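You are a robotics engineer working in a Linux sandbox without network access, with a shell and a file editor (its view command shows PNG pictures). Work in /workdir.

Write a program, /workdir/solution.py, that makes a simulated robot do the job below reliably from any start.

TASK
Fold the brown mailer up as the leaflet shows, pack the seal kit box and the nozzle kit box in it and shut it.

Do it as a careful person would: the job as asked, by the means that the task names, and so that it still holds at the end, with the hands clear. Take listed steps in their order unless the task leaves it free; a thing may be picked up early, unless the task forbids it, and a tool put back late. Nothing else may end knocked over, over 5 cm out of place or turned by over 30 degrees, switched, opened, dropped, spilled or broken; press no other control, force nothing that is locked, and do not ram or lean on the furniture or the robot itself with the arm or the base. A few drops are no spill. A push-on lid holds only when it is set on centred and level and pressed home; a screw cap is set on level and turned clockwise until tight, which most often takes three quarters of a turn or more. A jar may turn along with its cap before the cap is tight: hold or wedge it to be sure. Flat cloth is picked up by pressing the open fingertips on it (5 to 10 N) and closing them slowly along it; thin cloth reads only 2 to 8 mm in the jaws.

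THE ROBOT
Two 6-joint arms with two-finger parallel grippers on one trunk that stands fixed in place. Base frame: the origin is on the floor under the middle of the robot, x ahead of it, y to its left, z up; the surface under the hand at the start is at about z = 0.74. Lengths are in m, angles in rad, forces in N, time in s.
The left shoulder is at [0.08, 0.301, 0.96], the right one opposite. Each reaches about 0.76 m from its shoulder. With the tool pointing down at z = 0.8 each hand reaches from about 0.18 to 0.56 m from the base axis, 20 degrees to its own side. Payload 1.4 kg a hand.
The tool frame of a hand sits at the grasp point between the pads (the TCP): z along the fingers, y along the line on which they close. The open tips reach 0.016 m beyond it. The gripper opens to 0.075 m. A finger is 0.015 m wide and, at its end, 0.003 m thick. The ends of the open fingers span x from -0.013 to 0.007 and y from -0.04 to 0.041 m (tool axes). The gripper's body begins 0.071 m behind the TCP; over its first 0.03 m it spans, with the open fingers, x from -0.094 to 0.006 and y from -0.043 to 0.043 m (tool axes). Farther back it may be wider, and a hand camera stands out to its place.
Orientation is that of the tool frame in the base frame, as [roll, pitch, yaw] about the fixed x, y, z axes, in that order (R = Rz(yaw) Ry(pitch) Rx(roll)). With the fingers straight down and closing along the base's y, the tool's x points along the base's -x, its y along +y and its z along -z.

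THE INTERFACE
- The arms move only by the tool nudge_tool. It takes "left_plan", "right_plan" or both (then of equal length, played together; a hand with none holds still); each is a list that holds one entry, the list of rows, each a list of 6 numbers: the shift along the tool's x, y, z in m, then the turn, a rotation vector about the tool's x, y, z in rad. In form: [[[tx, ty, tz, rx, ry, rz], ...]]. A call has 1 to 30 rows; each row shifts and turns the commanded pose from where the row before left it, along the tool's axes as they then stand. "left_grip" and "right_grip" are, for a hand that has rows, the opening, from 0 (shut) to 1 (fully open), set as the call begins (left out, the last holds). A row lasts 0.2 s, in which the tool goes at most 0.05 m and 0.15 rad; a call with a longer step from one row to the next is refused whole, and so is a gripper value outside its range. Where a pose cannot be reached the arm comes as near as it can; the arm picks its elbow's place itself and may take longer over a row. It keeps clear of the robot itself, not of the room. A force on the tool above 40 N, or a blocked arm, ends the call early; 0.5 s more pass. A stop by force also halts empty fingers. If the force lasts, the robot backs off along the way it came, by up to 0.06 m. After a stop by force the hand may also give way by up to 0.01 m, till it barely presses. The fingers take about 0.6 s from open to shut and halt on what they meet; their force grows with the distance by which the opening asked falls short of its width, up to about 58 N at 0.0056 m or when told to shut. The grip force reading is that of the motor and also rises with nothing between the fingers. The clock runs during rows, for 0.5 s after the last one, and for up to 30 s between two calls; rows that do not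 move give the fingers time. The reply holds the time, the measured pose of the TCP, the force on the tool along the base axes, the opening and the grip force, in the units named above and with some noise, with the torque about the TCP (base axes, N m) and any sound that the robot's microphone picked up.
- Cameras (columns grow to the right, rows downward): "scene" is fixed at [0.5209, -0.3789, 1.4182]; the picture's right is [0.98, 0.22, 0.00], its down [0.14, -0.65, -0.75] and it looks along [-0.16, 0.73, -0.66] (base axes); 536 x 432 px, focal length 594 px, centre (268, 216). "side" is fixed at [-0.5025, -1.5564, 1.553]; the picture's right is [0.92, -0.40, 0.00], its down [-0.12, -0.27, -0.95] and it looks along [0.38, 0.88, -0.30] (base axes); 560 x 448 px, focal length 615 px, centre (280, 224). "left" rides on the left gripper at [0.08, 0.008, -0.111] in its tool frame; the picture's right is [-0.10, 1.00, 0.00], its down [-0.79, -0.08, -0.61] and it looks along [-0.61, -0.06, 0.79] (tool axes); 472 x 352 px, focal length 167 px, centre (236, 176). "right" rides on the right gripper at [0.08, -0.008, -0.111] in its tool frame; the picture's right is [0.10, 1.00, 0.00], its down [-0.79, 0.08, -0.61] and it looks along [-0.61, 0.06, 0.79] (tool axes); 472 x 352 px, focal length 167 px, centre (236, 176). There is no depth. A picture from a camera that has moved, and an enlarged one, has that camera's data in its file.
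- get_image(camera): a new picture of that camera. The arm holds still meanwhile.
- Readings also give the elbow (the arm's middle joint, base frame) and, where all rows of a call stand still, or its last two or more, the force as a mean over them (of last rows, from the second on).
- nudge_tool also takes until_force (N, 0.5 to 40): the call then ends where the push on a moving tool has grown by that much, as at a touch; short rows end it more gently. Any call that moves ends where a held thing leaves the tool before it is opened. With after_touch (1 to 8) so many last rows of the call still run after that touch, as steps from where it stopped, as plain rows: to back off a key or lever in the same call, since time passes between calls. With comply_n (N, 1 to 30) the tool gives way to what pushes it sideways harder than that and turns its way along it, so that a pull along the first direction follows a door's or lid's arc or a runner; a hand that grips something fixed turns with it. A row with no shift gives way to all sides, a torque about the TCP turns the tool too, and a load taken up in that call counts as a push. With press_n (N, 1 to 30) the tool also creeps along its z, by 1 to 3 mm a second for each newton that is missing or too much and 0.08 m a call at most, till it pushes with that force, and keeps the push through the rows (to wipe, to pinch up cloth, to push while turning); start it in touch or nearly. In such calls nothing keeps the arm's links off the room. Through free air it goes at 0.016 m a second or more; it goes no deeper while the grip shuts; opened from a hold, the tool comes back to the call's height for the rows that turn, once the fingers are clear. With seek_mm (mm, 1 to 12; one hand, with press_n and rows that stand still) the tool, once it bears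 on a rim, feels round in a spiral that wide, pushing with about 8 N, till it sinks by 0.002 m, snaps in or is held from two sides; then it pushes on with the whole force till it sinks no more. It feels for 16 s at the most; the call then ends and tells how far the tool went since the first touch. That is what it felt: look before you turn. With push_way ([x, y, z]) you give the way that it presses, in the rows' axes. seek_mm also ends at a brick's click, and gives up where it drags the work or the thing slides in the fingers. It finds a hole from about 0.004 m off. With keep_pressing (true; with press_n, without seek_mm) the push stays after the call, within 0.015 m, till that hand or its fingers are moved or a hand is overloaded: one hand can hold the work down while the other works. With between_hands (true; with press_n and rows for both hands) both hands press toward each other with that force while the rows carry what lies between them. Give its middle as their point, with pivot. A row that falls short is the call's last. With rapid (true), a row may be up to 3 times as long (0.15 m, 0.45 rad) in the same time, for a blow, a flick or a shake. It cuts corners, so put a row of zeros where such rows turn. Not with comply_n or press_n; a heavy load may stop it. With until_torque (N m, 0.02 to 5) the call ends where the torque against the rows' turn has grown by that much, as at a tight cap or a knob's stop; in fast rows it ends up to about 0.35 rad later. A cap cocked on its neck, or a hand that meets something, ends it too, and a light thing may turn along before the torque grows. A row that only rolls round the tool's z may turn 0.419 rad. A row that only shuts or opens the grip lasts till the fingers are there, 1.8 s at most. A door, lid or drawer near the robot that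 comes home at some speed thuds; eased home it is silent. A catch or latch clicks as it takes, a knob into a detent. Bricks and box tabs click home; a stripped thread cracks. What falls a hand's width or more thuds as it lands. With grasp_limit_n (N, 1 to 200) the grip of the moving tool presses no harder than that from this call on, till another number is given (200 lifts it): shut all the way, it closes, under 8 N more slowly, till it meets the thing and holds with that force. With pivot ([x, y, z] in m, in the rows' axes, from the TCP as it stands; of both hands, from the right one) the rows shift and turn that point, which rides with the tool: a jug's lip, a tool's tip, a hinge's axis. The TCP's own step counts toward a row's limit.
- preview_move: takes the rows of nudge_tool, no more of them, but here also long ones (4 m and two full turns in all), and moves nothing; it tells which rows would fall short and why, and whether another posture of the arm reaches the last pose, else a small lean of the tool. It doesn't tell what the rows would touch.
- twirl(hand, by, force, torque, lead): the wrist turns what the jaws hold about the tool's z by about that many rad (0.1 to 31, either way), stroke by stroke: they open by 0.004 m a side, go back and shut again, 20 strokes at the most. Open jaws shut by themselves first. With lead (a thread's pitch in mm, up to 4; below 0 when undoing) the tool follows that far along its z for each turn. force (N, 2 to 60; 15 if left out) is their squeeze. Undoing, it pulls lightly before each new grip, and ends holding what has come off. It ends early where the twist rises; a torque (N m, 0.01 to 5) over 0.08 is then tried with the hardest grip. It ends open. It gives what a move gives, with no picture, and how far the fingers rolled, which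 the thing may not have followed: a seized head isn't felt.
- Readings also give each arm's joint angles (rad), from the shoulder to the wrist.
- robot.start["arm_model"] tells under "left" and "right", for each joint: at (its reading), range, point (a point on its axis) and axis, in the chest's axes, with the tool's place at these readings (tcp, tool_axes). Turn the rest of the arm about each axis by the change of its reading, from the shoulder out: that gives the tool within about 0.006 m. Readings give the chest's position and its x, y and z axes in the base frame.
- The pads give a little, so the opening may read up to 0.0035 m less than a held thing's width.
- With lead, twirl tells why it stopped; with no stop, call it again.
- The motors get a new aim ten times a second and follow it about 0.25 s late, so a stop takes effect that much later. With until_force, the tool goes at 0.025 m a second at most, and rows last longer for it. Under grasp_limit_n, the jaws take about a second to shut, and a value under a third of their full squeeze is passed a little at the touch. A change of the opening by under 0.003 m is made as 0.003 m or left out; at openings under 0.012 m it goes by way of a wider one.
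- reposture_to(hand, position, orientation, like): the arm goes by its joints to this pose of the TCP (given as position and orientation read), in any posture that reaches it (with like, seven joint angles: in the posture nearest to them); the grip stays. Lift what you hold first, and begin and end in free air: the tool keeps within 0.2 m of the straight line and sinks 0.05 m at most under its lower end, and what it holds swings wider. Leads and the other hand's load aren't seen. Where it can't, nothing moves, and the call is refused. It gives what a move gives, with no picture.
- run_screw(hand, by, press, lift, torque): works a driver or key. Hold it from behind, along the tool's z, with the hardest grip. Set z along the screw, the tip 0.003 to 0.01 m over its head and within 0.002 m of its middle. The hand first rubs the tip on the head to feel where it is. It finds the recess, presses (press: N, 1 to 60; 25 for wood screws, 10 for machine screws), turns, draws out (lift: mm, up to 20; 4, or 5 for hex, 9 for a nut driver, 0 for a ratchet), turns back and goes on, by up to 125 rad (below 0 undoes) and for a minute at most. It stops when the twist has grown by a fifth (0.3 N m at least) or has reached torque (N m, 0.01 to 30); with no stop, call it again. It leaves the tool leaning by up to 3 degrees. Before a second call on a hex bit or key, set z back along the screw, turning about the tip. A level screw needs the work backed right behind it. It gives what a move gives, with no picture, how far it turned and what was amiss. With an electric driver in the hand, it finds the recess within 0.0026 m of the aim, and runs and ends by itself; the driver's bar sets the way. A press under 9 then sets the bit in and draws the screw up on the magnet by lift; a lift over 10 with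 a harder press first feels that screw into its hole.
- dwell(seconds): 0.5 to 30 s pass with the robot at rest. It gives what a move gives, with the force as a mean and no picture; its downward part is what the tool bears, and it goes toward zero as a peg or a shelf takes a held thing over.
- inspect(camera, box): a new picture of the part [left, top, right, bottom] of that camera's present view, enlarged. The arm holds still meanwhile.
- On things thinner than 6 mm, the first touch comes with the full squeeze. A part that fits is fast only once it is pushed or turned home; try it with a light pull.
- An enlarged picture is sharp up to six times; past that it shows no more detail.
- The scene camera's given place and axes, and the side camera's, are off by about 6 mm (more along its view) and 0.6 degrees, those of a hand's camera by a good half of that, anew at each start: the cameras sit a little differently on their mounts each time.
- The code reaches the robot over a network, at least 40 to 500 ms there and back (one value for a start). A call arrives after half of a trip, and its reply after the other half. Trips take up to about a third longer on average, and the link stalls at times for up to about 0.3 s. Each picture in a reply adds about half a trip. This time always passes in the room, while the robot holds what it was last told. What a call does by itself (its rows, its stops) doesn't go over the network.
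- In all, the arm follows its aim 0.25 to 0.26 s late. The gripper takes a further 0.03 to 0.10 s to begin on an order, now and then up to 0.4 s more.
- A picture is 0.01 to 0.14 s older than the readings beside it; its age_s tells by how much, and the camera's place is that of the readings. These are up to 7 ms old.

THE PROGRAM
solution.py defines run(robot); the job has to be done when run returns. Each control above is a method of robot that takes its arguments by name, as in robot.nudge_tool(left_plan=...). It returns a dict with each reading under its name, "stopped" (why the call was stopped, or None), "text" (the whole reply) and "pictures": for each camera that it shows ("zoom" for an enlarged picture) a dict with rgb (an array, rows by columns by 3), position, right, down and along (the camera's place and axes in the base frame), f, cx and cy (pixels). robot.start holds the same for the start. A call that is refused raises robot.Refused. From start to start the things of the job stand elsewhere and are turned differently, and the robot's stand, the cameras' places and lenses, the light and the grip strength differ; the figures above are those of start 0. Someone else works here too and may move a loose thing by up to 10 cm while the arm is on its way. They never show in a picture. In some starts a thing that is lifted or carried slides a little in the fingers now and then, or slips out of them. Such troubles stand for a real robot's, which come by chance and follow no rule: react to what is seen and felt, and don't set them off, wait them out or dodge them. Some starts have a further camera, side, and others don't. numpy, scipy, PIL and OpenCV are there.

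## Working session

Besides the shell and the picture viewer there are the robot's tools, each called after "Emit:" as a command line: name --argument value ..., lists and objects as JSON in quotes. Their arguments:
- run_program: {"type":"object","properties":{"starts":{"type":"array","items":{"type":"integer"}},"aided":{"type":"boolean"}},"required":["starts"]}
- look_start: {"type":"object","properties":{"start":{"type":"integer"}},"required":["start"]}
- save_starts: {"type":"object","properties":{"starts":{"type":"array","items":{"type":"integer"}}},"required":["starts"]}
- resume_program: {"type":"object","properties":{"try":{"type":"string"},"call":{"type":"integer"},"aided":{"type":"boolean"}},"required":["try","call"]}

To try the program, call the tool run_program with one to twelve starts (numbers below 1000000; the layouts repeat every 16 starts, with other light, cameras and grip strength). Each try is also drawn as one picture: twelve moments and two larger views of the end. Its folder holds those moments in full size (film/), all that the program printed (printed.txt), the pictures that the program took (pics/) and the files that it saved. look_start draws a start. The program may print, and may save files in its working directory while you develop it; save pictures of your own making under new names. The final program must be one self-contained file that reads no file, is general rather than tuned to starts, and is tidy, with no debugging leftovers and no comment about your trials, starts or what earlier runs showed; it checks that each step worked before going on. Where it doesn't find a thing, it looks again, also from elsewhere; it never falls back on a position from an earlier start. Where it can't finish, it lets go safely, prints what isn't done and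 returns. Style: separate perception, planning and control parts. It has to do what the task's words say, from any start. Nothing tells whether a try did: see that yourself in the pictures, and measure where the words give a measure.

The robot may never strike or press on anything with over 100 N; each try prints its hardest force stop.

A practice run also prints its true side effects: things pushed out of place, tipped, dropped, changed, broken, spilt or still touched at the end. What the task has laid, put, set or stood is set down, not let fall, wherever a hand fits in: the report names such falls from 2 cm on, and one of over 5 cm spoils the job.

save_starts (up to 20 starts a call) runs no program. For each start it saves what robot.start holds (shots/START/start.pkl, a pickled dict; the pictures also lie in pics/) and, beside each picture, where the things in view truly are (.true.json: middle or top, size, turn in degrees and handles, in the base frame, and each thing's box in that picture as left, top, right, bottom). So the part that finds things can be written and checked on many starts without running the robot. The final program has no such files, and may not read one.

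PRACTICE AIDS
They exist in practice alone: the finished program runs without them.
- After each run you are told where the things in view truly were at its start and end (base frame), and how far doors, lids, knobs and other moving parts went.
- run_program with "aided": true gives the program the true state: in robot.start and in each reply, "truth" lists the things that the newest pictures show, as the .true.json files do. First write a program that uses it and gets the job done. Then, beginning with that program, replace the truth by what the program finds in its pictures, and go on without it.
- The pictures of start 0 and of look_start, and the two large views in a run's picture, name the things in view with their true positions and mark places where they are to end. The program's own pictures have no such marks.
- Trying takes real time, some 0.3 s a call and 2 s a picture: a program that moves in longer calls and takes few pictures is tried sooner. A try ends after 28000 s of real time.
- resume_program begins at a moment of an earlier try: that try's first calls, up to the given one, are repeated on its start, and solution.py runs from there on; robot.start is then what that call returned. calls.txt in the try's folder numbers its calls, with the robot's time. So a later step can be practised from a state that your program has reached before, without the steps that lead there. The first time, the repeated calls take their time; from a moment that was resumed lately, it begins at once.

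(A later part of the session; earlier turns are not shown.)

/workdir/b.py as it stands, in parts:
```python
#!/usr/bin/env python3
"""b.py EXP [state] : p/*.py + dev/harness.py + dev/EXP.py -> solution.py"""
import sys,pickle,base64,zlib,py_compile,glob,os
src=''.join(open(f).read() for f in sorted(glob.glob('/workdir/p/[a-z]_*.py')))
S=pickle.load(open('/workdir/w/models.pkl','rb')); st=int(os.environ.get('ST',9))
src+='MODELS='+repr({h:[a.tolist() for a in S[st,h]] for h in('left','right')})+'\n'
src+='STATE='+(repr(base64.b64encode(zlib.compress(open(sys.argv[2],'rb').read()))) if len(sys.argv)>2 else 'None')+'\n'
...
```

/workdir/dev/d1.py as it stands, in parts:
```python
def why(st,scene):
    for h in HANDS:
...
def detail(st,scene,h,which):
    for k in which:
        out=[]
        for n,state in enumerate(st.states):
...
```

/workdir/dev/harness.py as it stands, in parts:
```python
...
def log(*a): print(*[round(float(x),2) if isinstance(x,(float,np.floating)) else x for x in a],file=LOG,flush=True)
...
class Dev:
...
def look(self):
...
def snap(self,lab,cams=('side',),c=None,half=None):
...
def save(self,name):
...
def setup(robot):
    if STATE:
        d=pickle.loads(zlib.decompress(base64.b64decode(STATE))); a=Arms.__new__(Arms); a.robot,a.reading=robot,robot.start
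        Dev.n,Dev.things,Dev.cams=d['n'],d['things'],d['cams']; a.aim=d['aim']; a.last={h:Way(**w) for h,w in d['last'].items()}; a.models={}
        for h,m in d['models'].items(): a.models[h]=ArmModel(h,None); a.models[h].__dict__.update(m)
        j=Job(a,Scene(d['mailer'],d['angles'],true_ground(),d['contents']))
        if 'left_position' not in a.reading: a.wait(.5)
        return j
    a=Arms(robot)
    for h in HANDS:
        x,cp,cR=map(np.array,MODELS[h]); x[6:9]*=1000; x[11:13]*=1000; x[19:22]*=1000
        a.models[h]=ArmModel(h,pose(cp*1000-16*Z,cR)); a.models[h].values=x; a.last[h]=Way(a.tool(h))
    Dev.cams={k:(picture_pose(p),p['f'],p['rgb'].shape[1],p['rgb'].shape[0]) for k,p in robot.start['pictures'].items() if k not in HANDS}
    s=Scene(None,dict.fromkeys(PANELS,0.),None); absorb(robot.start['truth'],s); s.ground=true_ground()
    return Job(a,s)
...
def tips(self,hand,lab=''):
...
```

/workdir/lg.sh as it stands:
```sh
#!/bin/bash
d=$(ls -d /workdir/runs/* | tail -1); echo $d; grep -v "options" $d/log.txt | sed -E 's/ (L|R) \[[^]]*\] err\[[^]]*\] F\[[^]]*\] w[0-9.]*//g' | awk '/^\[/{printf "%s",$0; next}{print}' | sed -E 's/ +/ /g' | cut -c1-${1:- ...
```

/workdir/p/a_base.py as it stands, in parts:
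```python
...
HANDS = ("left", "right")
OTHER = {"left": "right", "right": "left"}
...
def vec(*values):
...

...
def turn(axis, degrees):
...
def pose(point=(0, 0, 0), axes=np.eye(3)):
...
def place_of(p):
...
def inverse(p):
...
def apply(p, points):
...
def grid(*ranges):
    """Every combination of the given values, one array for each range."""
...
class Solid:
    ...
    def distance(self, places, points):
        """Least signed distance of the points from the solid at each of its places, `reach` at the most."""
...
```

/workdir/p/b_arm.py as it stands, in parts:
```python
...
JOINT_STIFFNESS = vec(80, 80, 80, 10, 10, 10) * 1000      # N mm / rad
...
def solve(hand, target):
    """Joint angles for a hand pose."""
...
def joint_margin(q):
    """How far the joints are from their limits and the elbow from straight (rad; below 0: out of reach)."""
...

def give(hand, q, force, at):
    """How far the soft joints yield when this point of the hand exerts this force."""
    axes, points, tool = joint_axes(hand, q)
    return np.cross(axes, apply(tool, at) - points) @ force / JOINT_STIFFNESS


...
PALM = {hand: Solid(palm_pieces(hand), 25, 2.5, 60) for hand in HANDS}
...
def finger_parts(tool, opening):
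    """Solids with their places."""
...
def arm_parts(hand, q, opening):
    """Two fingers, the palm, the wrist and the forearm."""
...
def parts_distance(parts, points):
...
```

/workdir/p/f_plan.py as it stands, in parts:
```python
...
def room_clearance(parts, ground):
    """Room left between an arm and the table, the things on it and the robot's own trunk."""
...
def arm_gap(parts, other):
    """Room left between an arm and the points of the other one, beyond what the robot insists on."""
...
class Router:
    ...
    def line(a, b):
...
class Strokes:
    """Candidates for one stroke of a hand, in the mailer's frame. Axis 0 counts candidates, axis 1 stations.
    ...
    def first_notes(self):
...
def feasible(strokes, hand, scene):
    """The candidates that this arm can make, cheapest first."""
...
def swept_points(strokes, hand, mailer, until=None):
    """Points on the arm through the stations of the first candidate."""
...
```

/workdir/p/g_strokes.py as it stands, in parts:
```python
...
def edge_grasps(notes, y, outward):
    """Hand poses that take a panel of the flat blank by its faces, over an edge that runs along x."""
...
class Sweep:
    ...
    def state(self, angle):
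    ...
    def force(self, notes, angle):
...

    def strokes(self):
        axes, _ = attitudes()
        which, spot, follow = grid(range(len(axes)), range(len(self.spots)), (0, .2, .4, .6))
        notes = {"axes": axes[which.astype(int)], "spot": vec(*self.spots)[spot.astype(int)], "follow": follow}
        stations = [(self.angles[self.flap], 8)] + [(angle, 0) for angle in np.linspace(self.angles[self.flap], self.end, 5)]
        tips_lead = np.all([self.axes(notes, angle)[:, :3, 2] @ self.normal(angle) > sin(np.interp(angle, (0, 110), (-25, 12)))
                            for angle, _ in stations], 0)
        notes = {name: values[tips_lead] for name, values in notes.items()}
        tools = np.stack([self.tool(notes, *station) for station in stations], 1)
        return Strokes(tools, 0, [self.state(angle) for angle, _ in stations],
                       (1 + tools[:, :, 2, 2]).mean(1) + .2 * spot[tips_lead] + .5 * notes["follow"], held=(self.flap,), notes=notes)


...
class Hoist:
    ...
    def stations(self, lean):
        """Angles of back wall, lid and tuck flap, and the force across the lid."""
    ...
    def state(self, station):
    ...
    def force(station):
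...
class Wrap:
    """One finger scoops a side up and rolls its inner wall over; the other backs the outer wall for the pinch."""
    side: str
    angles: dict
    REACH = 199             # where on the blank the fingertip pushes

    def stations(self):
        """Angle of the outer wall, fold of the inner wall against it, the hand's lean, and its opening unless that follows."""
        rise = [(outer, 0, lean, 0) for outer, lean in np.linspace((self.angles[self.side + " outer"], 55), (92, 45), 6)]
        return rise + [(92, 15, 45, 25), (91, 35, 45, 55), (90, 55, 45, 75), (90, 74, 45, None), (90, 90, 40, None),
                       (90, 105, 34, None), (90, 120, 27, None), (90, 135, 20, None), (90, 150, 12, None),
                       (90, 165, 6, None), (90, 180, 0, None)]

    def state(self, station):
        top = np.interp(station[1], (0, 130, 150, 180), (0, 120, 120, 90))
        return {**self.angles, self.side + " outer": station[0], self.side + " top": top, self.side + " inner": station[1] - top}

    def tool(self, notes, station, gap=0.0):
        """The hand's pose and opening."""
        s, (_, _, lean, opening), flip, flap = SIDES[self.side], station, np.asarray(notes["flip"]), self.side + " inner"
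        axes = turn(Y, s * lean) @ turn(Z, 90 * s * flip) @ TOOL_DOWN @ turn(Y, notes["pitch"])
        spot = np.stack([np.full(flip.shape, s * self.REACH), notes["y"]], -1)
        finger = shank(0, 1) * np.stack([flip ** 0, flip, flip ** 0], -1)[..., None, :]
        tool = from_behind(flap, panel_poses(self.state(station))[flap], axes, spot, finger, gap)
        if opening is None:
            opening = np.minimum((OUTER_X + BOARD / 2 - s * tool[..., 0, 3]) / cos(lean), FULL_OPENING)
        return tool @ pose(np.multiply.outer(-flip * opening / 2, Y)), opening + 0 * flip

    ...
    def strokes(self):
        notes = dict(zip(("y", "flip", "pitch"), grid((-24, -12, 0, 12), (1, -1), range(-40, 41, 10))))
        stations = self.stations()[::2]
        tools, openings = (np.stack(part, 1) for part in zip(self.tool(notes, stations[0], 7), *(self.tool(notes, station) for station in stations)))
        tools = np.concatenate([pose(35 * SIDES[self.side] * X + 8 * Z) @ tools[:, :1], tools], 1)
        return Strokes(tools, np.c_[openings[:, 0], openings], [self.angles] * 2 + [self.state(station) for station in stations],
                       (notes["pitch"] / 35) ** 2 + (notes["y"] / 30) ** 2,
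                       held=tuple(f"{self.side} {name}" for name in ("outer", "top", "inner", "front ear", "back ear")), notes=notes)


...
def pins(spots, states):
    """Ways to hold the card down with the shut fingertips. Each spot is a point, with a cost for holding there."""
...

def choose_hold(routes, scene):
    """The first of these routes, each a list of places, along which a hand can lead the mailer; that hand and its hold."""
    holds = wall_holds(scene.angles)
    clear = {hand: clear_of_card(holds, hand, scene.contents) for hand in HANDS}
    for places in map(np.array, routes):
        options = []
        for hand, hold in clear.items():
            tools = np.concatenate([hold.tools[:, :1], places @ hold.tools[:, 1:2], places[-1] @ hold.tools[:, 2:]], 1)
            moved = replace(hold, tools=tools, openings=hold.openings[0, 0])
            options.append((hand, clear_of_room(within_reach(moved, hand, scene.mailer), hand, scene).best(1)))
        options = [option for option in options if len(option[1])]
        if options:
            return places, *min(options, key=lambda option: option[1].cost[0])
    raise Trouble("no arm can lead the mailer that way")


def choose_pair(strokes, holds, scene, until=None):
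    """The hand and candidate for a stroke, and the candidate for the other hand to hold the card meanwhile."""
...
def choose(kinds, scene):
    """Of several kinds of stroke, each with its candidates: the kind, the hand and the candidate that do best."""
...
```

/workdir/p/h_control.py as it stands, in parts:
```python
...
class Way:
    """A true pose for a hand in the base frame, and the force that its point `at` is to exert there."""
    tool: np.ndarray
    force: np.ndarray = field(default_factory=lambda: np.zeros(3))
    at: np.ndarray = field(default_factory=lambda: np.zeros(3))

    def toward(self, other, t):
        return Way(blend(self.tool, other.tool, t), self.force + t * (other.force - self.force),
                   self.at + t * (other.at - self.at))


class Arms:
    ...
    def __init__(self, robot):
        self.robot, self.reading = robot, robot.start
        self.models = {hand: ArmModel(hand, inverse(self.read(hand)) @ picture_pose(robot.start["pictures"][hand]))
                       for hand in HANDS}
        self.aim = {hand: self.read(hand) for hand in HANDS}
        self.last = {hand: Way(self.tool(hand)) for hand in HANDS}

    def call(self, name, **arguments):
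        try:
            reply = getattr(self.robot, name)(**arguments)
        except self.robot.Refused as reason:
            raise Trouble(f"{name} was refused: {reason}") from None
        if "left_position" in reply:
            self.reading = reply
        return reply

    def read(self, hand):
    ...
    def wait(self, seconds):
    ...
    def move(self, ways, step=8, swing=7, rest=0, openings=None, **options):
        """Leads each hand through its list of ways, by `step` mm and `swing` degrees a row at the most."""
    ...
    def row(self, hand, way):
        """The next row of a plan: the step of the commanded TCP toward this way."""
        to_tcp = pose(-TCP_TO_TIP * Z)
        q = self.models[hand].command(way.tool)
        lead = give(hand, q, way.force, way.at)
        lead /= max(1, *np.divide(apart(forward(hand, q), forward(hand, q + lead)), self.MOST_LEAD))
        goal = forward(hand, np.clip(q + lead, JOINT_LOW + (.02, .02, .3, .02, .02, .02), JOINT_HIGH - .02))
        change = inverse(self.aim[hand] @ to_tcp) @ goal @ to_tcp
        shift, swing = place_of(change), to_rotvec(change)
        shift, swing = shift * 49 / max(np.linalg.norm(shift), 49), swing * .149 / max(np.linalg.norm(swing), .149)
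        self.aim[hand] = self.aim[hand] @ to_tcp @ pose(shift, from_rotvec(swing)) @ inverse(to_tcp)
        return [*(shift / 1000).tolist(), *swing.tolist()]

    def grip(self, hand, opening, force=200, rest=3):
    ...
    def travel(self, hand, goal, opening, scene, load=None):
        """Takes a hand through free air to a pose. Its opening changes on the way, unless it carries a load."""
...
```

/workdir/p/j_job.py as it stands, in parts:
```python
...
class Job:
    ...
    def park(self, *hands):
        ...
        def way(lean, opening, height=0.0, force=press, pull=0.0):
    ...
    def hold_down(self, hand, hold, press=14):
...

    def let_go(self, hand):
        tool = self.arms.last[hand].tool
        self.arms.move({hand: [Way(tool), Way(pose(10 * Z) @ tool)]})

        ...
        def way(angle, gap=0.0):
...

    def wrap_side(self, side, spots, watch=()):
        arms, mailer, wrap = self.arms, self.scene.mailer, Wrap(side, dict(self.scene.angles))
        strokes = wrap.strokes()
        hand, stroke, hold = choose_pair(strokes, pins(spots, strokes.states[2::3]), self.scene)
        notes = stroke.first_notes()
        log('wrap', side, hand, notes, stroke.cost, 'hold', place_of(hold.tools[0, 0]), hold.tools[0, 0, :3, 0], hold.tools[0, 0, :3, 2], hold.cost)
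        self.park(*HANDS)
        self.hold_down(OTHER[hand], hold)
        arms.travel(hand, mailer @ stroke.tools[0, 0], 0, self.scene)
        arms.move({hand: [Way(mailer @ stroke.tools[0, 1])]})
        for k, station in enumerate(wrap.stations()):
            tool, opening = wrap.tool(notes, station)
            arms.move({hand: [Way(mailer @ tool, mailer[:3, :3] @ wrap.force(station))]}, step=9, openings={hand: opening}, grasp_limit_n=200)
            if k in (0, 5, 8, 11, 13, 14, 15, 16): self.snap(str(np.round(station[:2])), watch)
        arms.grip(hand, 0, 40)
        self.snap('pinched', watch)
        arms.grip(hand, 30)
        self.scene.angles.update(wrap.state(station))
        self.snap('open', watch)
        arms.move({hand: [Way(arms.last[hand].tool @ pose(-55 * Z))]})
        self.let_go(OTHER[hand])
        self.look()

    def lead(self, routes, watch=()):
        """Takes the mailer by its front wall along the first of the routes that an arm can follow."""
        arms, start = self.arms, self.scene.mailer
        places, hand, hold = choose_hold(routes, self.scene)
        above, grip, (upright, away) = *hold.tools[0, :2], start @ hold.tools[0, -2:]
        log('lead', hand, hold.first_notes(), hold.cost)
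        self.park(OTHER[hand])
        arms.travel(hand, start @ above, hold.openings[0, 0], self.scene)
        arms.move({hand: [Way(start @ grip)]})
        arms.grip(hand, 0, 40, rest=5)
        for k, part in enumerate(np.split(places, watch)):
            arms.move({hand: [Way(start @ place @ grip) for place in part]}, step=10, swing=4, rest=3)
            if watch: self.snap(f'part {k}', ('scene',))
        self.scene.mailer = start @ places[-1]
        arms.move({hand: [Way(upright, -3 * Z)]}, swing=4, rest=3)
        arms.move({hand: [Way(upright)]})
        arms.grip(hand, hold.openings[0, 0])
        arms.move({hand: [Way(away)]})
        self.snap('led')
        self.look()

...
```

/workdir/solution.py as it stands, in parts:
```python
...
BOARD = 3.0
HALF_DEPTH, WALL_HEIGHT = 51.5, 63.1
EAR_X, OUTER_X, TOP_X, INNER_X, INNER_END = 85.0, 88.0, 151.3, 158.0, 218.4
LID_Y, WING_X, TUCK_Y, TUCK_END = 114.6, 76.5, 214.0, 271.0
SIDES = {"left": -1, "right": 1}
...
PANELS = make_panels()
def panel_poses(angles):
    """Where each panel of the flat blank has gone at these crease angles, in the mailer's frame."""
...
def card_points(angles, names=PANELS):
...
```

```bash
cd /workdir && ./sh.py 5 | sed -E 's/ (lid|rbe|rfe|tuck|rt|ro)=[-0-9.]*//g' | cut -c1-200
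```

```text
/workdir/runs/058_start9
       lo=90.0 li=111.8 lfe=89.5 lt=68.2 front=88.0 back=86.7
[346]  tips [-85.5   2.9  11.9] [-76.6   2.9  12. ] z [  0.5  37.1 -43.6] w 8.9 g 22.9 F [-1.  1. 10.]
       lo=90.4 li=108.7 lfe=89.9 lt=71.4 front=88.0 back=86.7
[348]  tips [-85.8   2.4  12. ] [-76.6   2.5  11.5] z [ -2.5  37.  -43.7] w 9.2 g 26.2 F [-0.7  2.  10.1]
       lo=90.4 li=106.6 lfe=90.0 lt=73.6 front=88.0 back=86.7
[350]  tips [-79.6   5.7  11.9] [-69.8   5.8  11.1] z [ -3.8  36.8 -43.8] w 9.9 g 28.7 F [0.2 4.1 9.6]
       lo=90.4 li=105.3 lfe=90.0 lt=75.0 front=88.0 back=86.7
[352]  tips [-70.5   7.5  14. ] [-59.9   7.6  12.9] z [ -4.9  36.9 -43.6] w 10.6 g 24.4 F [0.1 2.5 8.2]
   ! 353 heard: click
       lo=90.4 li=98.9 lfe=90.0 lt=81.5 front=88.0 back=86.8
[354]  tips [-74.9   8.6  13. ] [-59.8   8.7  10.2] z [ -8.3  37.  -42.9] w 15.4 g 28.9 F [-1.2  3.4 10. ]
SAVED rolled call 354 mailer [413.5 -18.9 -92.9]
       lo=90.4 li=98.5 lfe=90.0 lt=81.9 front=88.1 back=86.8
[356]  tips [-76.5   8.1  12.6] [-59.8   8.2   9.1] z [ -9.2  37.1 -42.7] w 17.1 g 15.0 F [-0.7  2.1 10.2]
       lo=90.4 li=98.5 lfe=90.0 lt=81.9 front=88.0 back=86.9
[358]  tips [-76.8   8.1  12.9] [-59.6   8.2   9.3] z [ -9.2  37.1 -42.6] w 17.5 g 8.5 F [-0.3  0.7  8.7]
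       lo=89.6 li=97.4 lfe=89.4 lt=81.8 front=88.1 back=88.0
[360]  tips [-96.    7.7  16.9] [-52.8   7.3   5.2] z [-11.   37.5 -41.9] w 44.7 g 0.2 F [ 0.4 -0.7  7.4]
       lo=89.6 li=97.4 lfe=89.4 lt=81.8 front=88.2 back=88.1
[362]  tips [-93.2   9.5  19.7] [-50.3   9.3   8. ] z [-11.1  38.1 -41.3] w 44.5 g 0.1 F [ 1.2 -0.2 -0.1]
SAVED open call 362 mailer [413.5 -18.9 -92.9]
took 23.99
```

View /workdir/w/a.png

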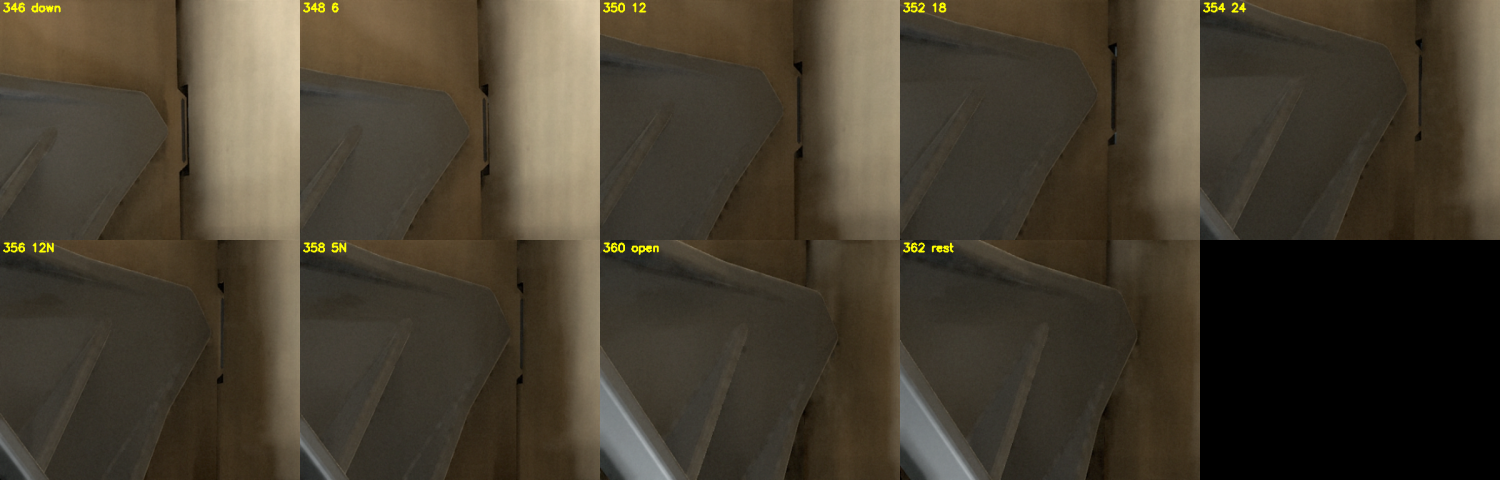

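```bash
cd /workdir
python3 - <<'E'
s=open('p/h_control.py').read()
s=s.replace('''    """A true pose for a hand in the base frame, and the force that its point `at` is to exert there."""''','''    """A true pose for a hand in the base frame, with the force that its point `at` is to exert there and a moment (N mm)."""''')
s=s.replace('''    at: np.ndarray = field(default_factory=lambda: np.zeros(3))
''','''    at: np.ndarray = field(default_factory=lambda: np.zeros(3))
    moment: np.ndarray = field(default_factory=lambda: np.zeros(3))
''')
s=s.replace("self.at + t * (other.at - self.at))","self.at + t * (other.at - self.at), self.moment + t * (other.moment - self.moment))")
s=s.replace("give(hand, q, way.force, way.at)","give(hand, q, way.force, way.at, way.moment)")
s=s.replace("        self.robot, self.reading = robot, robot.start\n","        self.robot, self.reading, self.clicks = robot, robot.start, 0\n")
s=s.replace("""        if "left_position" in reply:
""","""        self.clicks += sum("click" in line for line in reply["text"].splitlines() if line.startswith("heard"))
        if "left_position" in reply:
""")
open('p/h_control.py','w').write(s)
s=open('p/b_arm.py').read()
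s=s.replace("def give(hand, q, force, at):","def give(hand, q, force, at, moment):").replace("this point of the hand exerts this force.","this point of the hand exerts this force, and the hand this moment.")
s=s.replace("    return np.cross(axes, apply(tool, at) - points) @ force / JOINT_STIFFNESS","    return (np.cross(axes, apply(tool, at) - points) @ force + axes @ moment) / JOINT_STIFFNESS")
open('p/b_arm.py','w').write(s)
s=open('p/g_strokes.py').read()
s=s.replace("    REACH = 199             # where on the blank the fingertip pushes\n","")
s=s.replace("""(90, 135, 20, None), (90, 150, 12, None),
                       (90, 165, 6, None), (90, 180, 0, None)]""","""(90, 135, 18, None), (90, 150, 8, None),
                       (90, 160, 5, None), (90, 167, 3, None), (90, 174, 1, None), (90, 180, 0, None)]""")
s=s.replace("(0, 130, 150, 180), (0, 120, 120, 90))","(0, 110, 160, 180), (0, 98, 98, 90))")
s=s.replace("""        spot = np.stack([np.full(flip.shape, s * self.REACH), notes["y"]], -1)
""","""        reach = np.interp(station[1], (120, 150), (199, 214))      # pushed high up, the tab would jam on the floor
        spot = np.stack([np.full(flip.shape, s * reach), notes["y"]], -1)
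""")
s=s.replace('''    def strokes(self):
        notes = dict(zip(("y", "flip", "pitch"), grid((-24, -12, 0, 12)''','''    def rolled(self, tool, angle):
        """The pinching hand, rolled inward about the wall's top edge. That drags the inner wall down into its slot."""
        edge = vec(SIDES[self.side] * (OUTER_X + BOARD / 2), 0, WALL_HEIGHT + BOARD / 2)
        return pose(edge) @ turn(Y, -SIDES[self.side] * angle) @ pose(-edge) @ tool

    def strokes(self):
        notes = dict(zip(("y", "flip", "pitch"), grid((-24, -12, 0, 12)''')
s=s.replace("""8 * Z) @ tools[:, :1], tools], 1)
        return Strokes(tools, np.c_[openings[:, 0], openings], [self.angles] * 2 + [self.state(station) for station in stations],""","""8 * Z) @ tools[:, :1], tools, self.rolled(tools[:, -1:], 10)], 1)
        states = [self.angles] * 2 + [self.state(station) for station in stations + stations[-1:]]
        return Strokes(tools, np.c_[openings[:, 0], openings, openings[:, -1] + 20], states,""")
open('p/g_strokes.py','w').write(s)
s=open('p/j_job.py').read()
a=s.index("    def wrap_side"); b=s.index("    def lead(")
s=s[:a]+'''    def wrap_side(self, side, spots, watch=()):
        arms, mailer, wrap = self.arms, self.scene.mailer, Wrap(side, dict(self.scene.angles))
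        strokes = wrap.strokes()
        hand, stroke, hold = choose_pair(strokes, pins(spots, strokes.states[2::3]), self.scene, until=-1)
        notes = stroke.first_notes()
        log('wrap', side, hand, notes, stroke.cost, 'hold', place_of(hold.tools[0, 0]), hold.tools[0, 0, :3, 0], hold.tools[0, 0, :3, 2], hold.cost)
        self.park(*HANDS)
        self.hold_down(OTHER[hand], hold)
        arms.travel(hand, mailer @ stroke.tools[0, 0], 0, self.scene)
        arms.move({hand: [Way(mailer @ stroke.tools[0, 1])]})
        for k, station in enumerate(wrap.stations()):
            tool, opening = wrap.tool(notes, station)
            arms.move({hand: [Way(mailer @ tool, mailer[:3, :3] @ wrap.force(station))]}, step=9, rest=int(station[1] > 140),
                      openings={hand: opening}, grasp_limit_n=200)
            if k in (13, 15,): self.snap(str(np.round(station[:2])), watch)
        arms.grip(hand, 0, 25)
        self.snap('pinched', watch)
        self.scene.angles.update(wrap.state(station))
        self.let_go(OTHER[hand])
        self.park(OTHER[hand])
        clicks, pinch = arms.clicks, inverse(mailer) @ arms.tool(hand)
        for angle, moment in ((0, 0), (3, 800), (6, 1400), (9, 1600), (12, 1700), (15, 1800), (18, 1900)):
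            arms.move({hand: [Way(mailer @ wrap.rolled(pinch, angle), -10 * Z, moment=-SIDES[side] * moment * mailer[:3, 1])]}, swing=2, rest=2)
            self.tips(hand, angle)
            if arms.clicks > clicks:
                break
        arms.move({hand: [Way(arms.tool(hand))]}, rest=2, openings={hand: arms.opening(hand) + 14}, grasp_limit_n=200)
        self.snap('open', watch)
        arms.move({hand: [Way(arms.last[hand].tool @ pose(-85 * Z))]})
        self.look()

    def press_ridge(self, side):
        holds = pins([(SIDES[side] * 83, y, 67, abs(y) / 50) for y in (0, -10, 10)], [self.scene.angles])
        holds.cost += 2 * (1 - np.abs(holds.tools[:, 0, 0, 0]))
        _, hand, hold = choose([(side, holds)], self.scene)
        self.park(OTHER[hand])
        self.hold_down(hand, hold, 16)
        self.arms.wait(1)
        self.tips(hand, 'ridge')
        self.snap('ridge', ('scene',))
        self.let_go(hand)
        self.look()

'''+s[b:]
open('p/j_job.py','w').write(s)
s=open('dev/harness.py').read()
s=s.replace("a.robot,a.reading=robot,robot.start","a.robot,a.reading,a.clicks=robot,robot.start,0")
open('dev/harness.py','w').write(s)
E
cat > dev/e15.py <<'E'
def main(j):
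    for side,s in SIDES.items():
        Dev.c,Dev.half=(90*s,0,50),130
        j.wrap_side(side,[(-s*x,y,3,(x+20)/150) for x in(30,50) for y in(-38,-20,0,20)],('scene',)); j.press_ridge(side); j.park(*HANDS); j.look(); j.save(side)
    j.snap('done',('scene','side'),(0,0,60),170)
E
./b.py e15 runs/056_start9/stood.st && ./dry.py | tail -17
```

```text
   options left 1 [2.9] 35
   options right 0 [] 0
ABORT the arms cannot make the stroke together
took 1.32
```

```bash
cd /workdir && cat dev/dbg.py && cat dev/dbg.py > dev/d1.py && cat >> dev/d1.py <<'E'
def main(j):
    w=Wrap('left',dict(j.scene.angles)); s=w.strokes(); sc=j.scene
    m=joint_margin(solve('left',sc.mailer@s.tools)).min(1)
    for i in range(len(s)):
        if m[i]>0:
            r=[]
            for k,st in enumerate(s.states):
                oth=card_points(st,[n for n in PANELS if n not in s.held]); f=finger_parts(s.tools[i,k],s.openings[i,k])
                r.append(min(parts_distance(f,oth)-1.5,(PALM['left'].distance(s.tools[i,k],card_points(st))-1.5)*.6-1))
            parts=arm_parts('left',solve('left',sc.mailer@s.tools[i]),s.openings[i])
            log({k:v[i] for k,v in s.notes.items()},m[i],np.round(r).astype(int),room_clearance(parts,sc.ground).min())
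E
./b.py d1 runs/056_start9/stood.st && ./dry.py | tail -27
```

```text
def why(st,scene):
    for h in HANDS:
        a=within_reach(st,h,scene.mailer); b=clear_of_room(a,h,scene) if len(a) else a; c=clear_of_card(b,h,scene.contents) if len(b) else b; d=arm_clear_of_card(c.best(300),h,scene) if len(c) else c
        log(h,len(st),'card-only',len(clear_of_card(st,h,scene.contents)),'reach',len(a),'room',len(b),'card',len(c),'arm',len(d))
def detail(st,scene,h,which):
    for k in which:
        out=[]
        for n,state in enumerate(st.states):
            T=st.tools[k,n]; q=solve(h,scene.mailer@T); parts=finger_parts(T,st.openings[k,n])+[(PALM[h],T)]
            d=min((float(sol.distance(pl,card_points(state,[p]))),p,'fFP'[i]) for p in PANELS for i,(sol,pl) in enumerate(parts) if i==2 or p not in st.held+st.touched)
            out.append(f'{d[0]:.0f}{d[2]}:{short(d[1])} j{joint_margin(q):.2f}@{np.minimum(q-JOINT_LOW,JOINT_HIGH-q).argmin()}')
        log({n:np.round(v[k],1).tolist() for n,v in st.notes.items() if v.ndim<3},' | '.join(out))
{'y': -24.0, 'flip': -1.0, 'pitch': -40.0} 0.39 [34 32 32 33 34 33 20 10  1 -8 -8 -8 -9] 23.78
{'y': -24.0, 'flip': -1.0, 'pitch': -30.0} 0.57 [ 34  32  33  34  34  31  21  12   6  -6  -8  -8 -10] 31.34
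{'y': -24.0, 'flip': -1.0, 'pitch': -20.0} 0.55 [34 33 33 34 34 29 18  7  7  3  1  1 -1] 36.11
{'y': -24.0, 'flip': -1.0, 'pitch': -10.0} 0.55 [34 34 34 34 34 21  6 -4 -4 -2 -2 -2 -2] 39.68
{'y': -24.0, 'flip': -1.0, 'pitch': 0.0} 0.43 [ 34  34  34  34  31   7  -6 -10 -10 -10 -10 -10 -10] 39.95
{'y': -24.0, 'flip': -1.0, 'pitch': 10.0} 0.27 [ 34  29  30  32  17  -2  -9 -10 -11 -14 -14 -14 -17] 29.1
{'y': -12.0, 'flip': -1.0, 'pitch': -40.0} 0.44 [ 34  27  27  29  32  34  25  15   8  -7 -10  -9 -10] 21.82
{'y': -12.0, 'flip': -1.0, 'pitch': -30.0} 0.59 [34 29 29 30 33 34 26 12 10  3  1  0 -3] 31.34
{'y': -12.0, 'flip': -1.0, 'pitch': -20.0} 0.56 [34 30 32 33 34 27 15  0  0  0  0  1  0] 36.11
{'y': -12.0, 'flip': -1.0, 'pitch': -10.0} 0.52 [ 34  33  34  34  34  18   2  -9 -10 -10  -8 -10 -10] 38.57
{'y': -12.0, 'flip': -1.0, 'pitch': 0.0} 0.39 [ 34  34  34  34  23   4  -4 -10 -10 -10 -10 -10 -10] 39.95
{'y': -12.0, 'flip': -1.0, 'pitch': 10.0} 0.21 [ 34  30  32  33  10  -4  -9 -10 -11 -17 -17 -17 -17] 29.1
{'y': 0.0, 'flip': -1.0, 'pitch': -40.0} 0.5 [34 23 23 24 27 32 26 14 11  2 -2 -3 -6] 20.63
{'y': 0.0, 'flip': -1.0, 'pitch': -30.0} 0.59 [34 24 26 27 30 32 22  9  5  4  2  2  1] 31.34
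{'y': 0.0, 'flip': -1.0, 'pitch': -20.0} 0.56 [34 29 29 30 33 23 10 -6 -9 -9 -8 -8 -8] 36.11
{'y': 0.0, 'flip': -1.0, 'pitch': -10.0} 0.49 [ 34  32  33  34  24   9  -2 -10 -10 -10 -10 -10 -10] 38.57
{'y': 0.0, 'flip': -1.0, 'pitch': 0.0} 0.34 [ 34  34  34  34  14  -2 -10 -10 -10 -13 -13 -13 -14] 40.79
{'y': 0.0, 'flip': -1.0, 'pitch': 10.0} 0.14 [ 34  32  33  34   3  -8  -8 -10 -10 -11 -11 -11 -11] 29.87
{'y': 12.0, 'flip': -1.0, 'pitch': -40.0} 0.55 [33 17 18 20 23 26 24 14  9  3  2  1  0] 20.63
{'y': 12.0, 'flip': -1.0, 'pitch': -30.0} 0.6 [34 21 21 24 26 24 16  2 -4 -4 -4 -4 -4] 30.3
{'y': 12.0, 'flip': -1.0, 'pitch': -20.0} 0.56 [ 34  26  26  29  23  12   4 -10  -9 -10 -10 -10 -10] 35.03
{'y': 12.0, 'flip': -1.0, 'pitch': -10.0} 0.45 [ 34  30  32  33  15   1  -8 -10 -10 -10 -10 -10 -10] 38.57
{'y': 12.0, 'flip': -1.0, 'pitch': 0.0} 0.3 [ 34  34  34  34   6  -6 -10 -10 -10 -17 -17 -17 -17] 40.79
{'y': 12.0, 'flip': -1.0, 'pitch': 10.0} 0.03 [ 34  33  34  33  -2  -7 -10 -10 -10 -10 -10 -10 -10] 29.87
took 0.63
```

```bash
cd /workdir && sed -i 's/grid((-24, -12, 0, 12), (1, -1), range(-40, 41, 10))/grid(range(-24, 13, 3), (1, -1), range(-40, 41, 5))/' p/g_strokes.py && ./b.py e15 runs/056_start9/stood.st && ./dry.py | tail -17
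```

```text
   options left 7 [2.7] 35
   options right 0 [] 0
ABORT the arms cannot make the stroke together
took 1.34
```

```bash
cd /workdir && cat dev/dbg.py > dev/d1.py && cat >> dev/d1.py <<'E'
def main(j):
    w=Wrap('left',dict(j.scene.angles)); s=w.strokes(); sc=j.scene
    o=feasible(s,'left',sc); log(o.cost,o.notes); detail(o,sc,'left',range(2))
    spots=[(x,y,3,(x+20)/150) for x in(30,50,65) for y in(-38,-20,0,20)]+[(x,y,z,0) for x,z in ((120,18),(140,26)) for y in(-30,0,30)]
    h=pins(spots,s.states[2::3]); why(h,sc); h=feasible(h,'right',sc)
    for k in range(3):
      for u in (-1,7,5):
        parts=arm_parts('right',solve('right',sc.mailer@h.tools[:,0]),h.openings[:,0]); g=arm_gap(parts,swept_points(o[k:k+1],'left',sc.mailer,u)); i=g.argmax(); log(k,u,g[i],h.tools[i,0,:3,3],h.tools[i,0,:3,2],h.tools[i,0,:3,0],h.cost[i])
E
./b.py d1 runs/056_start9/stood.st && ./dry.py | tail -27
```

```text
{'y': -18.0, 'flip': -1.0, 'pitch': -20.0} 48F:back j0.56@4 | 48F:back j0.59@4 | 48F:back j0.59@4 | 48F:back j0.71@4 | 45F:front j0.83@2 | 37f:front j0.85@2 | 19F:lw j0.82@2 | 7F:lw j0.86@2 | 7F:lw j0.83@2 | 6f:floor j0.73@2 | 5f:floor j0.72@2 | 5F:floor j0.71@2 | 3F:floor j0.65@3
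{'y': -15.0, 'flip': -1.0, 'pitch': -20.0} 48F:back j0.56@4 | 48F:back j0.59@4 | 48F:back j0.59@4 | 48F:back j0.71@4 | 48F:front j0.85@2 | 38F:lw j0.86@2 | 18F:lw j0.83@2 | 4F:lw j0.87@2 | 5F:lw j0.82@2 | 5f:lw j0.73@2 | 5f:floor j0.71@2 | 5f:floor j0.70@3 | 3F:floor j0.64@3
left 10368 card-only 1171 reach 2831 room 2831 card 246 arm 242
right 10368 card-only 1150 reach 5317 room 5317 card 662 arm 279
0 -1 16.0 [134.1 -30.   27. ] [-0.2  0.  -1. ] [ 1.  -0.  -0.2] 0.05
0 7 16.0 [140. -30.  26.] [-0. -0. -1.] [ 0.9  0.5 -0. ] 0.0
0 5 16.0 [140. -30.  26.] [-0. -0. -1.] [ 0.9  0.5 -0. ] 0.0
1 -1 16.0 [134.1 -30.   27. ] [-0.2  0.  -1. ] [ 1.  -0.  -0.2] 0.05
1 7 16.0 [140. -30.  26.] [-0. -0. -1.] [ 0.9  0.5 -0. ] 0.0
1 5 16.0 [140. -30.  26.] [-0. -0. -1.] [ 0.9  0.5 -0. ] 0.0
2 -1 16.0 [134.1 -30.   27. ] [-0.2  0.  -1. ] [ 1.  -0.  -0.2] 0.05
2 7 16.0 [140. -30.  26.] [-0. -0. -1.] [ 0.9  0.5 -0. ] 0.0
2 5 16.0 [140. -30.  26.] [-0. -0. -1.] [ 0.9  0.5 -0. ] 0.0
took 9.31
```

```bash
cd /workdir && python3 - <<'E'
s=open('p/g_strokes.py').read()
s=s.replace('''def choose_hold(routes''','''def wall_pinches(states):
    """Ways to hold the mailer still by its front wall."""
    notes = dict(zip(("x", "flip", "pitch"), grid((-58, -45, -28, 28, 45, 58), (1, -1), range(-45, 46, 15))))
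    tools = panel_poses({"front": 90})["front"] @ edge_grasps(notes, 24 - LID_Y, -1)
    return Strokes(np.repeat(tools[:, None], len(states), 1), 22, states, (notes["pitch"] / 45) ** 2, held=("front",))


def choose_hold(routes''')
s=s.replace('''(notes["pitch"] / 35) ** 2 + (notes["y"] / 30) ** 2,
                       held''','''(notes["pitch"] / 35) ** 2 + (notes["y"] / 30) ** 2, touched=("floor",),
                       held''')
open('p/g_strokes.py','w').write(s)
s=open('p/j_job.py').read()
s=s.replace('''    def let_go(self, hand):''','''    def hold_wall(self, hand, hold):
        tool = self.scene.mailer @ hold.tools[0, 0]
        self.arms.travel(hand, tool @ pose(-40 * Z), hold.openings[0, 0], self.scene)
        self.arms.move({hand: [Way(tool)]})
        self.arms.grip(hand, 0, 40, rest=5)
        self.arms.move({hand: [Way(tool, -8 * Z)]})

    def release_wall(self, hand):
        tool = self.arms.last[hand].tool
        self.arms.move({hand: [Way(tool)]}, rest=1)
        self.arms.grip(hand, 22)
        self.arms.move({hand: [Way(tool @ pose(-40 * Z))]})

    def let_go(self, hand):''')
s=s.replace("def wrap_side(self, side, spots, watch=()):","def wrap_side(self, side, watch=()):")
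s=s.replace("choose_pair(strokes, pins(spots, strokes.states[2::3]), self.scene, until=-1)","choose_pair(strokes, wall_pinches(strokes.states[2::3]), self.scene, until=-1)")
s=s.replace("""        self.hold_down(OTHER[hand], hold)
        arms.travel(hand, mailer @ stroke.tools[0, 0], 0, self.scene)""","""        self.hold_wall(OTHER[hand], hold)
        arms.travel(hand, mailer @ stroke.tools[0, 0], 0, self.scene)""")
s=s.replace("""        self.let_go(OTHER[hand])
        self.park(OTHER[hand])
        clicks""","""        self.release_wall(OTHER[hand])
        self.park(OTHER[hand])
        clicks""")
open('p/j_job.py','w').write(s)
E
sed -i "s/j.wrap_side(side,\[.*\],('scene',));/j.wrap_side(side,('scene',));/" dev/e15.py; ./b.py e15 runs/056_start9/stood.st && ./dry.py | tail -17
```

```text
   options left 15 [1.5] 11
   options right 0 [] 0
wrap left left {'y': -18.0, 'flip': -1.0, 'pitch': -20.0} [1.5] hold [ 58.  -51.5  40.6] [ 0.9  0.  -0.5] [-0.5  0.  -0.9] [1.6]
SAVED left call 367 mailer [413.5 -18.9 -92.9]
   options left 0 [] 0
   options right 14 [1.5] 11
wrap right right {'y': -18.0, 'flip': 1.0, 'pitch': -20.0} [1.5] hold [-28.  -51.5  40.6] [-0.7  0.  -0.7] [ 0.7  0.  -0.7] [1.1]
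SAVED right call 433 mailer [413.5 -18.9 -92.9]
took 6.08
```

Emit:
resume_program --try "runs/056_start9" --call 301 --aided true

```text
start 9: the program ran to its end; ended at 832 s after 134 calls; force stops 0; side effects: none; picture: runs/059_start9/film.png
truly, at the start (base frame, m): brown mailer middle [0.389, -0.088, 0.741], turned -99.0 degrees; seal kit box middle [0.572, 0.161, 0.75], turned -174.0 degrees; brown mailer inside top [0.393, -0.089, 0.743], turned -99.0 degrees; nozzle kit box middle [0.255, -0.316, 0.75], turned -52.0 degrees; brown mailer right wall top middle [0.365, -0.241, 0.741], turned to -0.0 degrees (shut 90.0, open 0.0); brown mailer right inner wall middle [0.36, -0.275, 0.741], turned to -0.0 degrees (shut 90.0, open 0.0); brown mailer right front ear middle [0.292, -0.182, 0.741], turned to -0.0 degrees (shut 90.0, open 0.0); brown mailer right outer wall middle [0.371, -0.207, 0.741], turned to -0.0 degrees (shut 90.0, open 0.0); brown mailer right back ear middle [0.453, -0.207, 0.741], turned to 0.0 degrees (shut 90.0, open 0.0); brown mailer front wall middle [0.308, -0.075, 0.741], turned to 0.0 degrees (shut 90.0, open 0.0); inlet valve middle [0.182, -0.37, 0.753], turned -135.0 degrees; inlet valve middle [0.224, -0.412, 0.753], turned -110.0 degrees; brown mailer back wall middle [0.471, -0.101, 0.741], turned to -0.0 degrees (shut 90.0, open 0.0); inlet valve middle [0.267, -0.455, 0.753], turned -85.0 degrees; brown mailer right lid wing middle [0.536, -0.213, 0.741], turned to 0.0 degrees (shut 90.0, open 0.0); brown mailer left front ear middle [0.325, 0.031, 0.741], turned to -0.0 degrees (shut 90.0, open 0.0)
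truly, at the end (base frame, m): brown mailer middle [0.412, -0.019, 0.741], turned -94.0 degrees; seal kit box middle [0.574, 0.17, 0.75], turned 176.0 degrees; brown mailer inside top [0.416, -0.019, 0.743], turned -94.0 degrees; nozzle kit box middle [0.255, -0.316, 0.75], turned -52.0 degrees; inlet valve middle [0.224, -0.412, 0.753], turned -110.0 degrees; inlet valve middle [0.267, -0.455, 0.753], turned -85.0 degrees; inlet valve middle [0.182, -0.37, 0.753], turned -135.0 degrees; brown mailer right lid wing middle [0.456, -0.122, 0.854], turned to -0.1 degrees (shut 90.0, open 0.0); leaflet middle [0.34, -0.662, 0.873], turned -135.0 degrees; brown mailer right wall top middle [0.406, -0.104, 0.805], turned to 89.0 degrees (shut 90.0, open 0.0); brown mailer right front ear middle [0.377, -0.102, 0.772], turned to 89.4 degrees (shut 90.0, open 0.0); brown mailer right outer wall middle [0.406, -0.107, 0.773], turned to 89.6 degrees (shut 90.0, open 0.0); brown mailer right inner wall middle [0.407, -0.1, 0.774], turned to 90.3 degrees (shut 90.0, open 0.0); brown mailer left lid wing middle [0.468, 0.078, 0.854], turned to 0.1 degrees (shut 90.0, open 0.0); brown mailer left wall top middle [0.417, 0.066, 0.804], turned to 94.7 degrees (shut 90.0, open 0.0); brown mailer tuck flap middle [0.46, -0.022, 0.932], turned to -0.4 degrees (shut 90.0, open 0.0)
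truly, parts that move: brown mailer right wall top turns from 90 (shut) to 0 (open) degrees: -0 at the start, -0 to 99.1 on the way, 89 at the end; brown mailer right inner wall turns from 90 (shut) to 0 (open) degrees: -0 at the start, -0 to 109.4 on the way, 90.3 at the end; brown mailer right front ear turns from 90 (shut) to 0 (open) degrees: -0 at the start, -0 to 92.8 on the way, 89.4 at the end; brown mailer right outer wall turns from 90 (shut) to 0 (open) degrees: -0 at the start, -0 to 90.5 on the way, 89.6 at the end; brown mailer right back ear turns from 90 (shut) to 0 (open) degrees: 0 at the start, 0 to 93.6 on the way, 89.4 at the end; brown mailer front wall turns from 90 (shut) to 0 (open) degrees: 0 at the start, 0 to 92.7 on the way, 89.5 at the end; brown mailer back wall turns from 90 (shut) to 0 (open) degrees: -0 at the start, -0 to 92.7 on the way, 89.3 at the end; brown mailer right lid wing turns from 90 (shut) to 0 (open) degrees: 0 at the start, -0.1 to 0.2 on the way, -0.1 at the end
```

```bash
cd /workdir && ./sh.py 5 >/dev/null; ./lg.sh 200 | sed -E 's/ (lid|tuck|rbe|rfe|lbe|lfe)=[-0-9.]*//g'
```

```text
/workdir/runs/059_start9
wrap left left {'y': -18.0, 'flip': -1.0, 'pitch': -20.0} [1.5] hold [ 58. -51.5 40.6] [ 0.9 0. -0.5] [-0.5 0. -0.9] [1.6]
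[324] [ 90 135] dM=[-0.4 1.6 -0.2] tilt=0 li=26 lt=99 lo=90 front=90 ro=23 rt=1 back=86
[327] [ 90 160] dM=[-0.2 1.6 -0.2] tilt=0 li=58 lo=90 lt=99 front=90 ro=23 rt=1 back=86
 ! 329 stopped in row 2 (left hand): the held thing left the tool; the commanded pose is now the measured one
 ! 332 heard: click | stopped in row 2 (left hand): the held thing left the tool; the commanded pose is now the measured one
[334] pinched dM=[-0.4 2.4 -0.2] tilt=0 lo=90 li=99 lt=82 front=90 ro=23 rt=1 back=88
[341] 0 tips [-89. -15.9 10.1] [-80.1 -15.8 10.2] z [ 0.3 20. -53.7] w 8.9 g 22.1 F [ 1. -0.5 9.4][342] 3 tips [-91.6 -16.7 9.9] [-82.4 -16.7 9.4] z [ -2.8 19.8 -53.7] w 9.2 g 24.0 F [-0.9 0.7 10.2][3
[359] ridge tips [-76.5 -4.3 63.3] [-76.5 -4.3 63.3] z [ 8. 4.4 -56.6] w 0.0 g 44.4 F [-0.5 -0.5 14.6][359] ridge dM=[-0. 0. 0.] tilt=0 lt=95 li=84 lo=90 front=90 back=88 rb
SAVED left call 369 mailer [414.9 -11.8 -93.4]
wrap right right {'y': -9.0, 'flip': 1.0, 'pitch': -25.0} [1.6] hold [-28. -51.5 40.6] [-0.7 0. -0.7] [ 0.7 0. -0.7] [1.1]
[392] [ 90 135] dM=[0.2 0. 0.1] tilt=0 ri=29 ro=90 rt=99 front=90 li=84 lt=95 lo=90
[395] [ 90 160] dM=[0.2 0. 0.1] tilt=0 ri=58 ro=90 rt=99 front=90 li=84 lt=95 lo=90 back=89
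 ! 399 stopped in row 2 (right hand): the held thing left the tool; the commanded pose is now the measured one
[401] pinched dM=[ 0.5 0.3 -0.5] tilt=0 ro=90 ri=107 rt=73 front=89 li=85 lt=95 lo=90 back=88
[408] 0 tips [81.8 -5.1 12.8] [90.7 -5.1 12.8] z [ 0. 24.9 -51.6] w 8.9 g 25.1 F [0.2 0.6 9.5][409] 3 tips [84.3 -5.4 12.4] [93.3 -5.4 12.8] z [ 2.5 25. -51.5] w 9.0 g 25.6 F [-0.4 0.1 7.9][410] 6 tip
[412] 12 tips [84.9 -2.9 13.9] [98. -2.9 16.2] z [ 9.1 24.9 -50.8] w 13.3 g 23.5 F [ 0.3 -0.1 8.3][413] open dM=[10.1 -0.8 1.1] tilt=0 ri=95 ro=90 rt=84 front=90 back=89 li=85
[423] ridge tips [81.1 -2.4 64.4] [81.1 -2.4 64.4] z [ -3.3 8.3 -56.6] w 0.0 g 40.6 F [ 0.5 1.9 15.6][423] ridge dM=[ 0.3 -0.2 0.4] tilt=0 rt=89 ri=90 ro=90 front=90 back=89 lt=95 
SAVED right call 433 mailer [411.6 -19.3 -93.6]
[433] done dM=[ 0.5 -1.3 0.9] tilt=0 rt=89 ro=90 ri=90 lt=95
took 232.6
```

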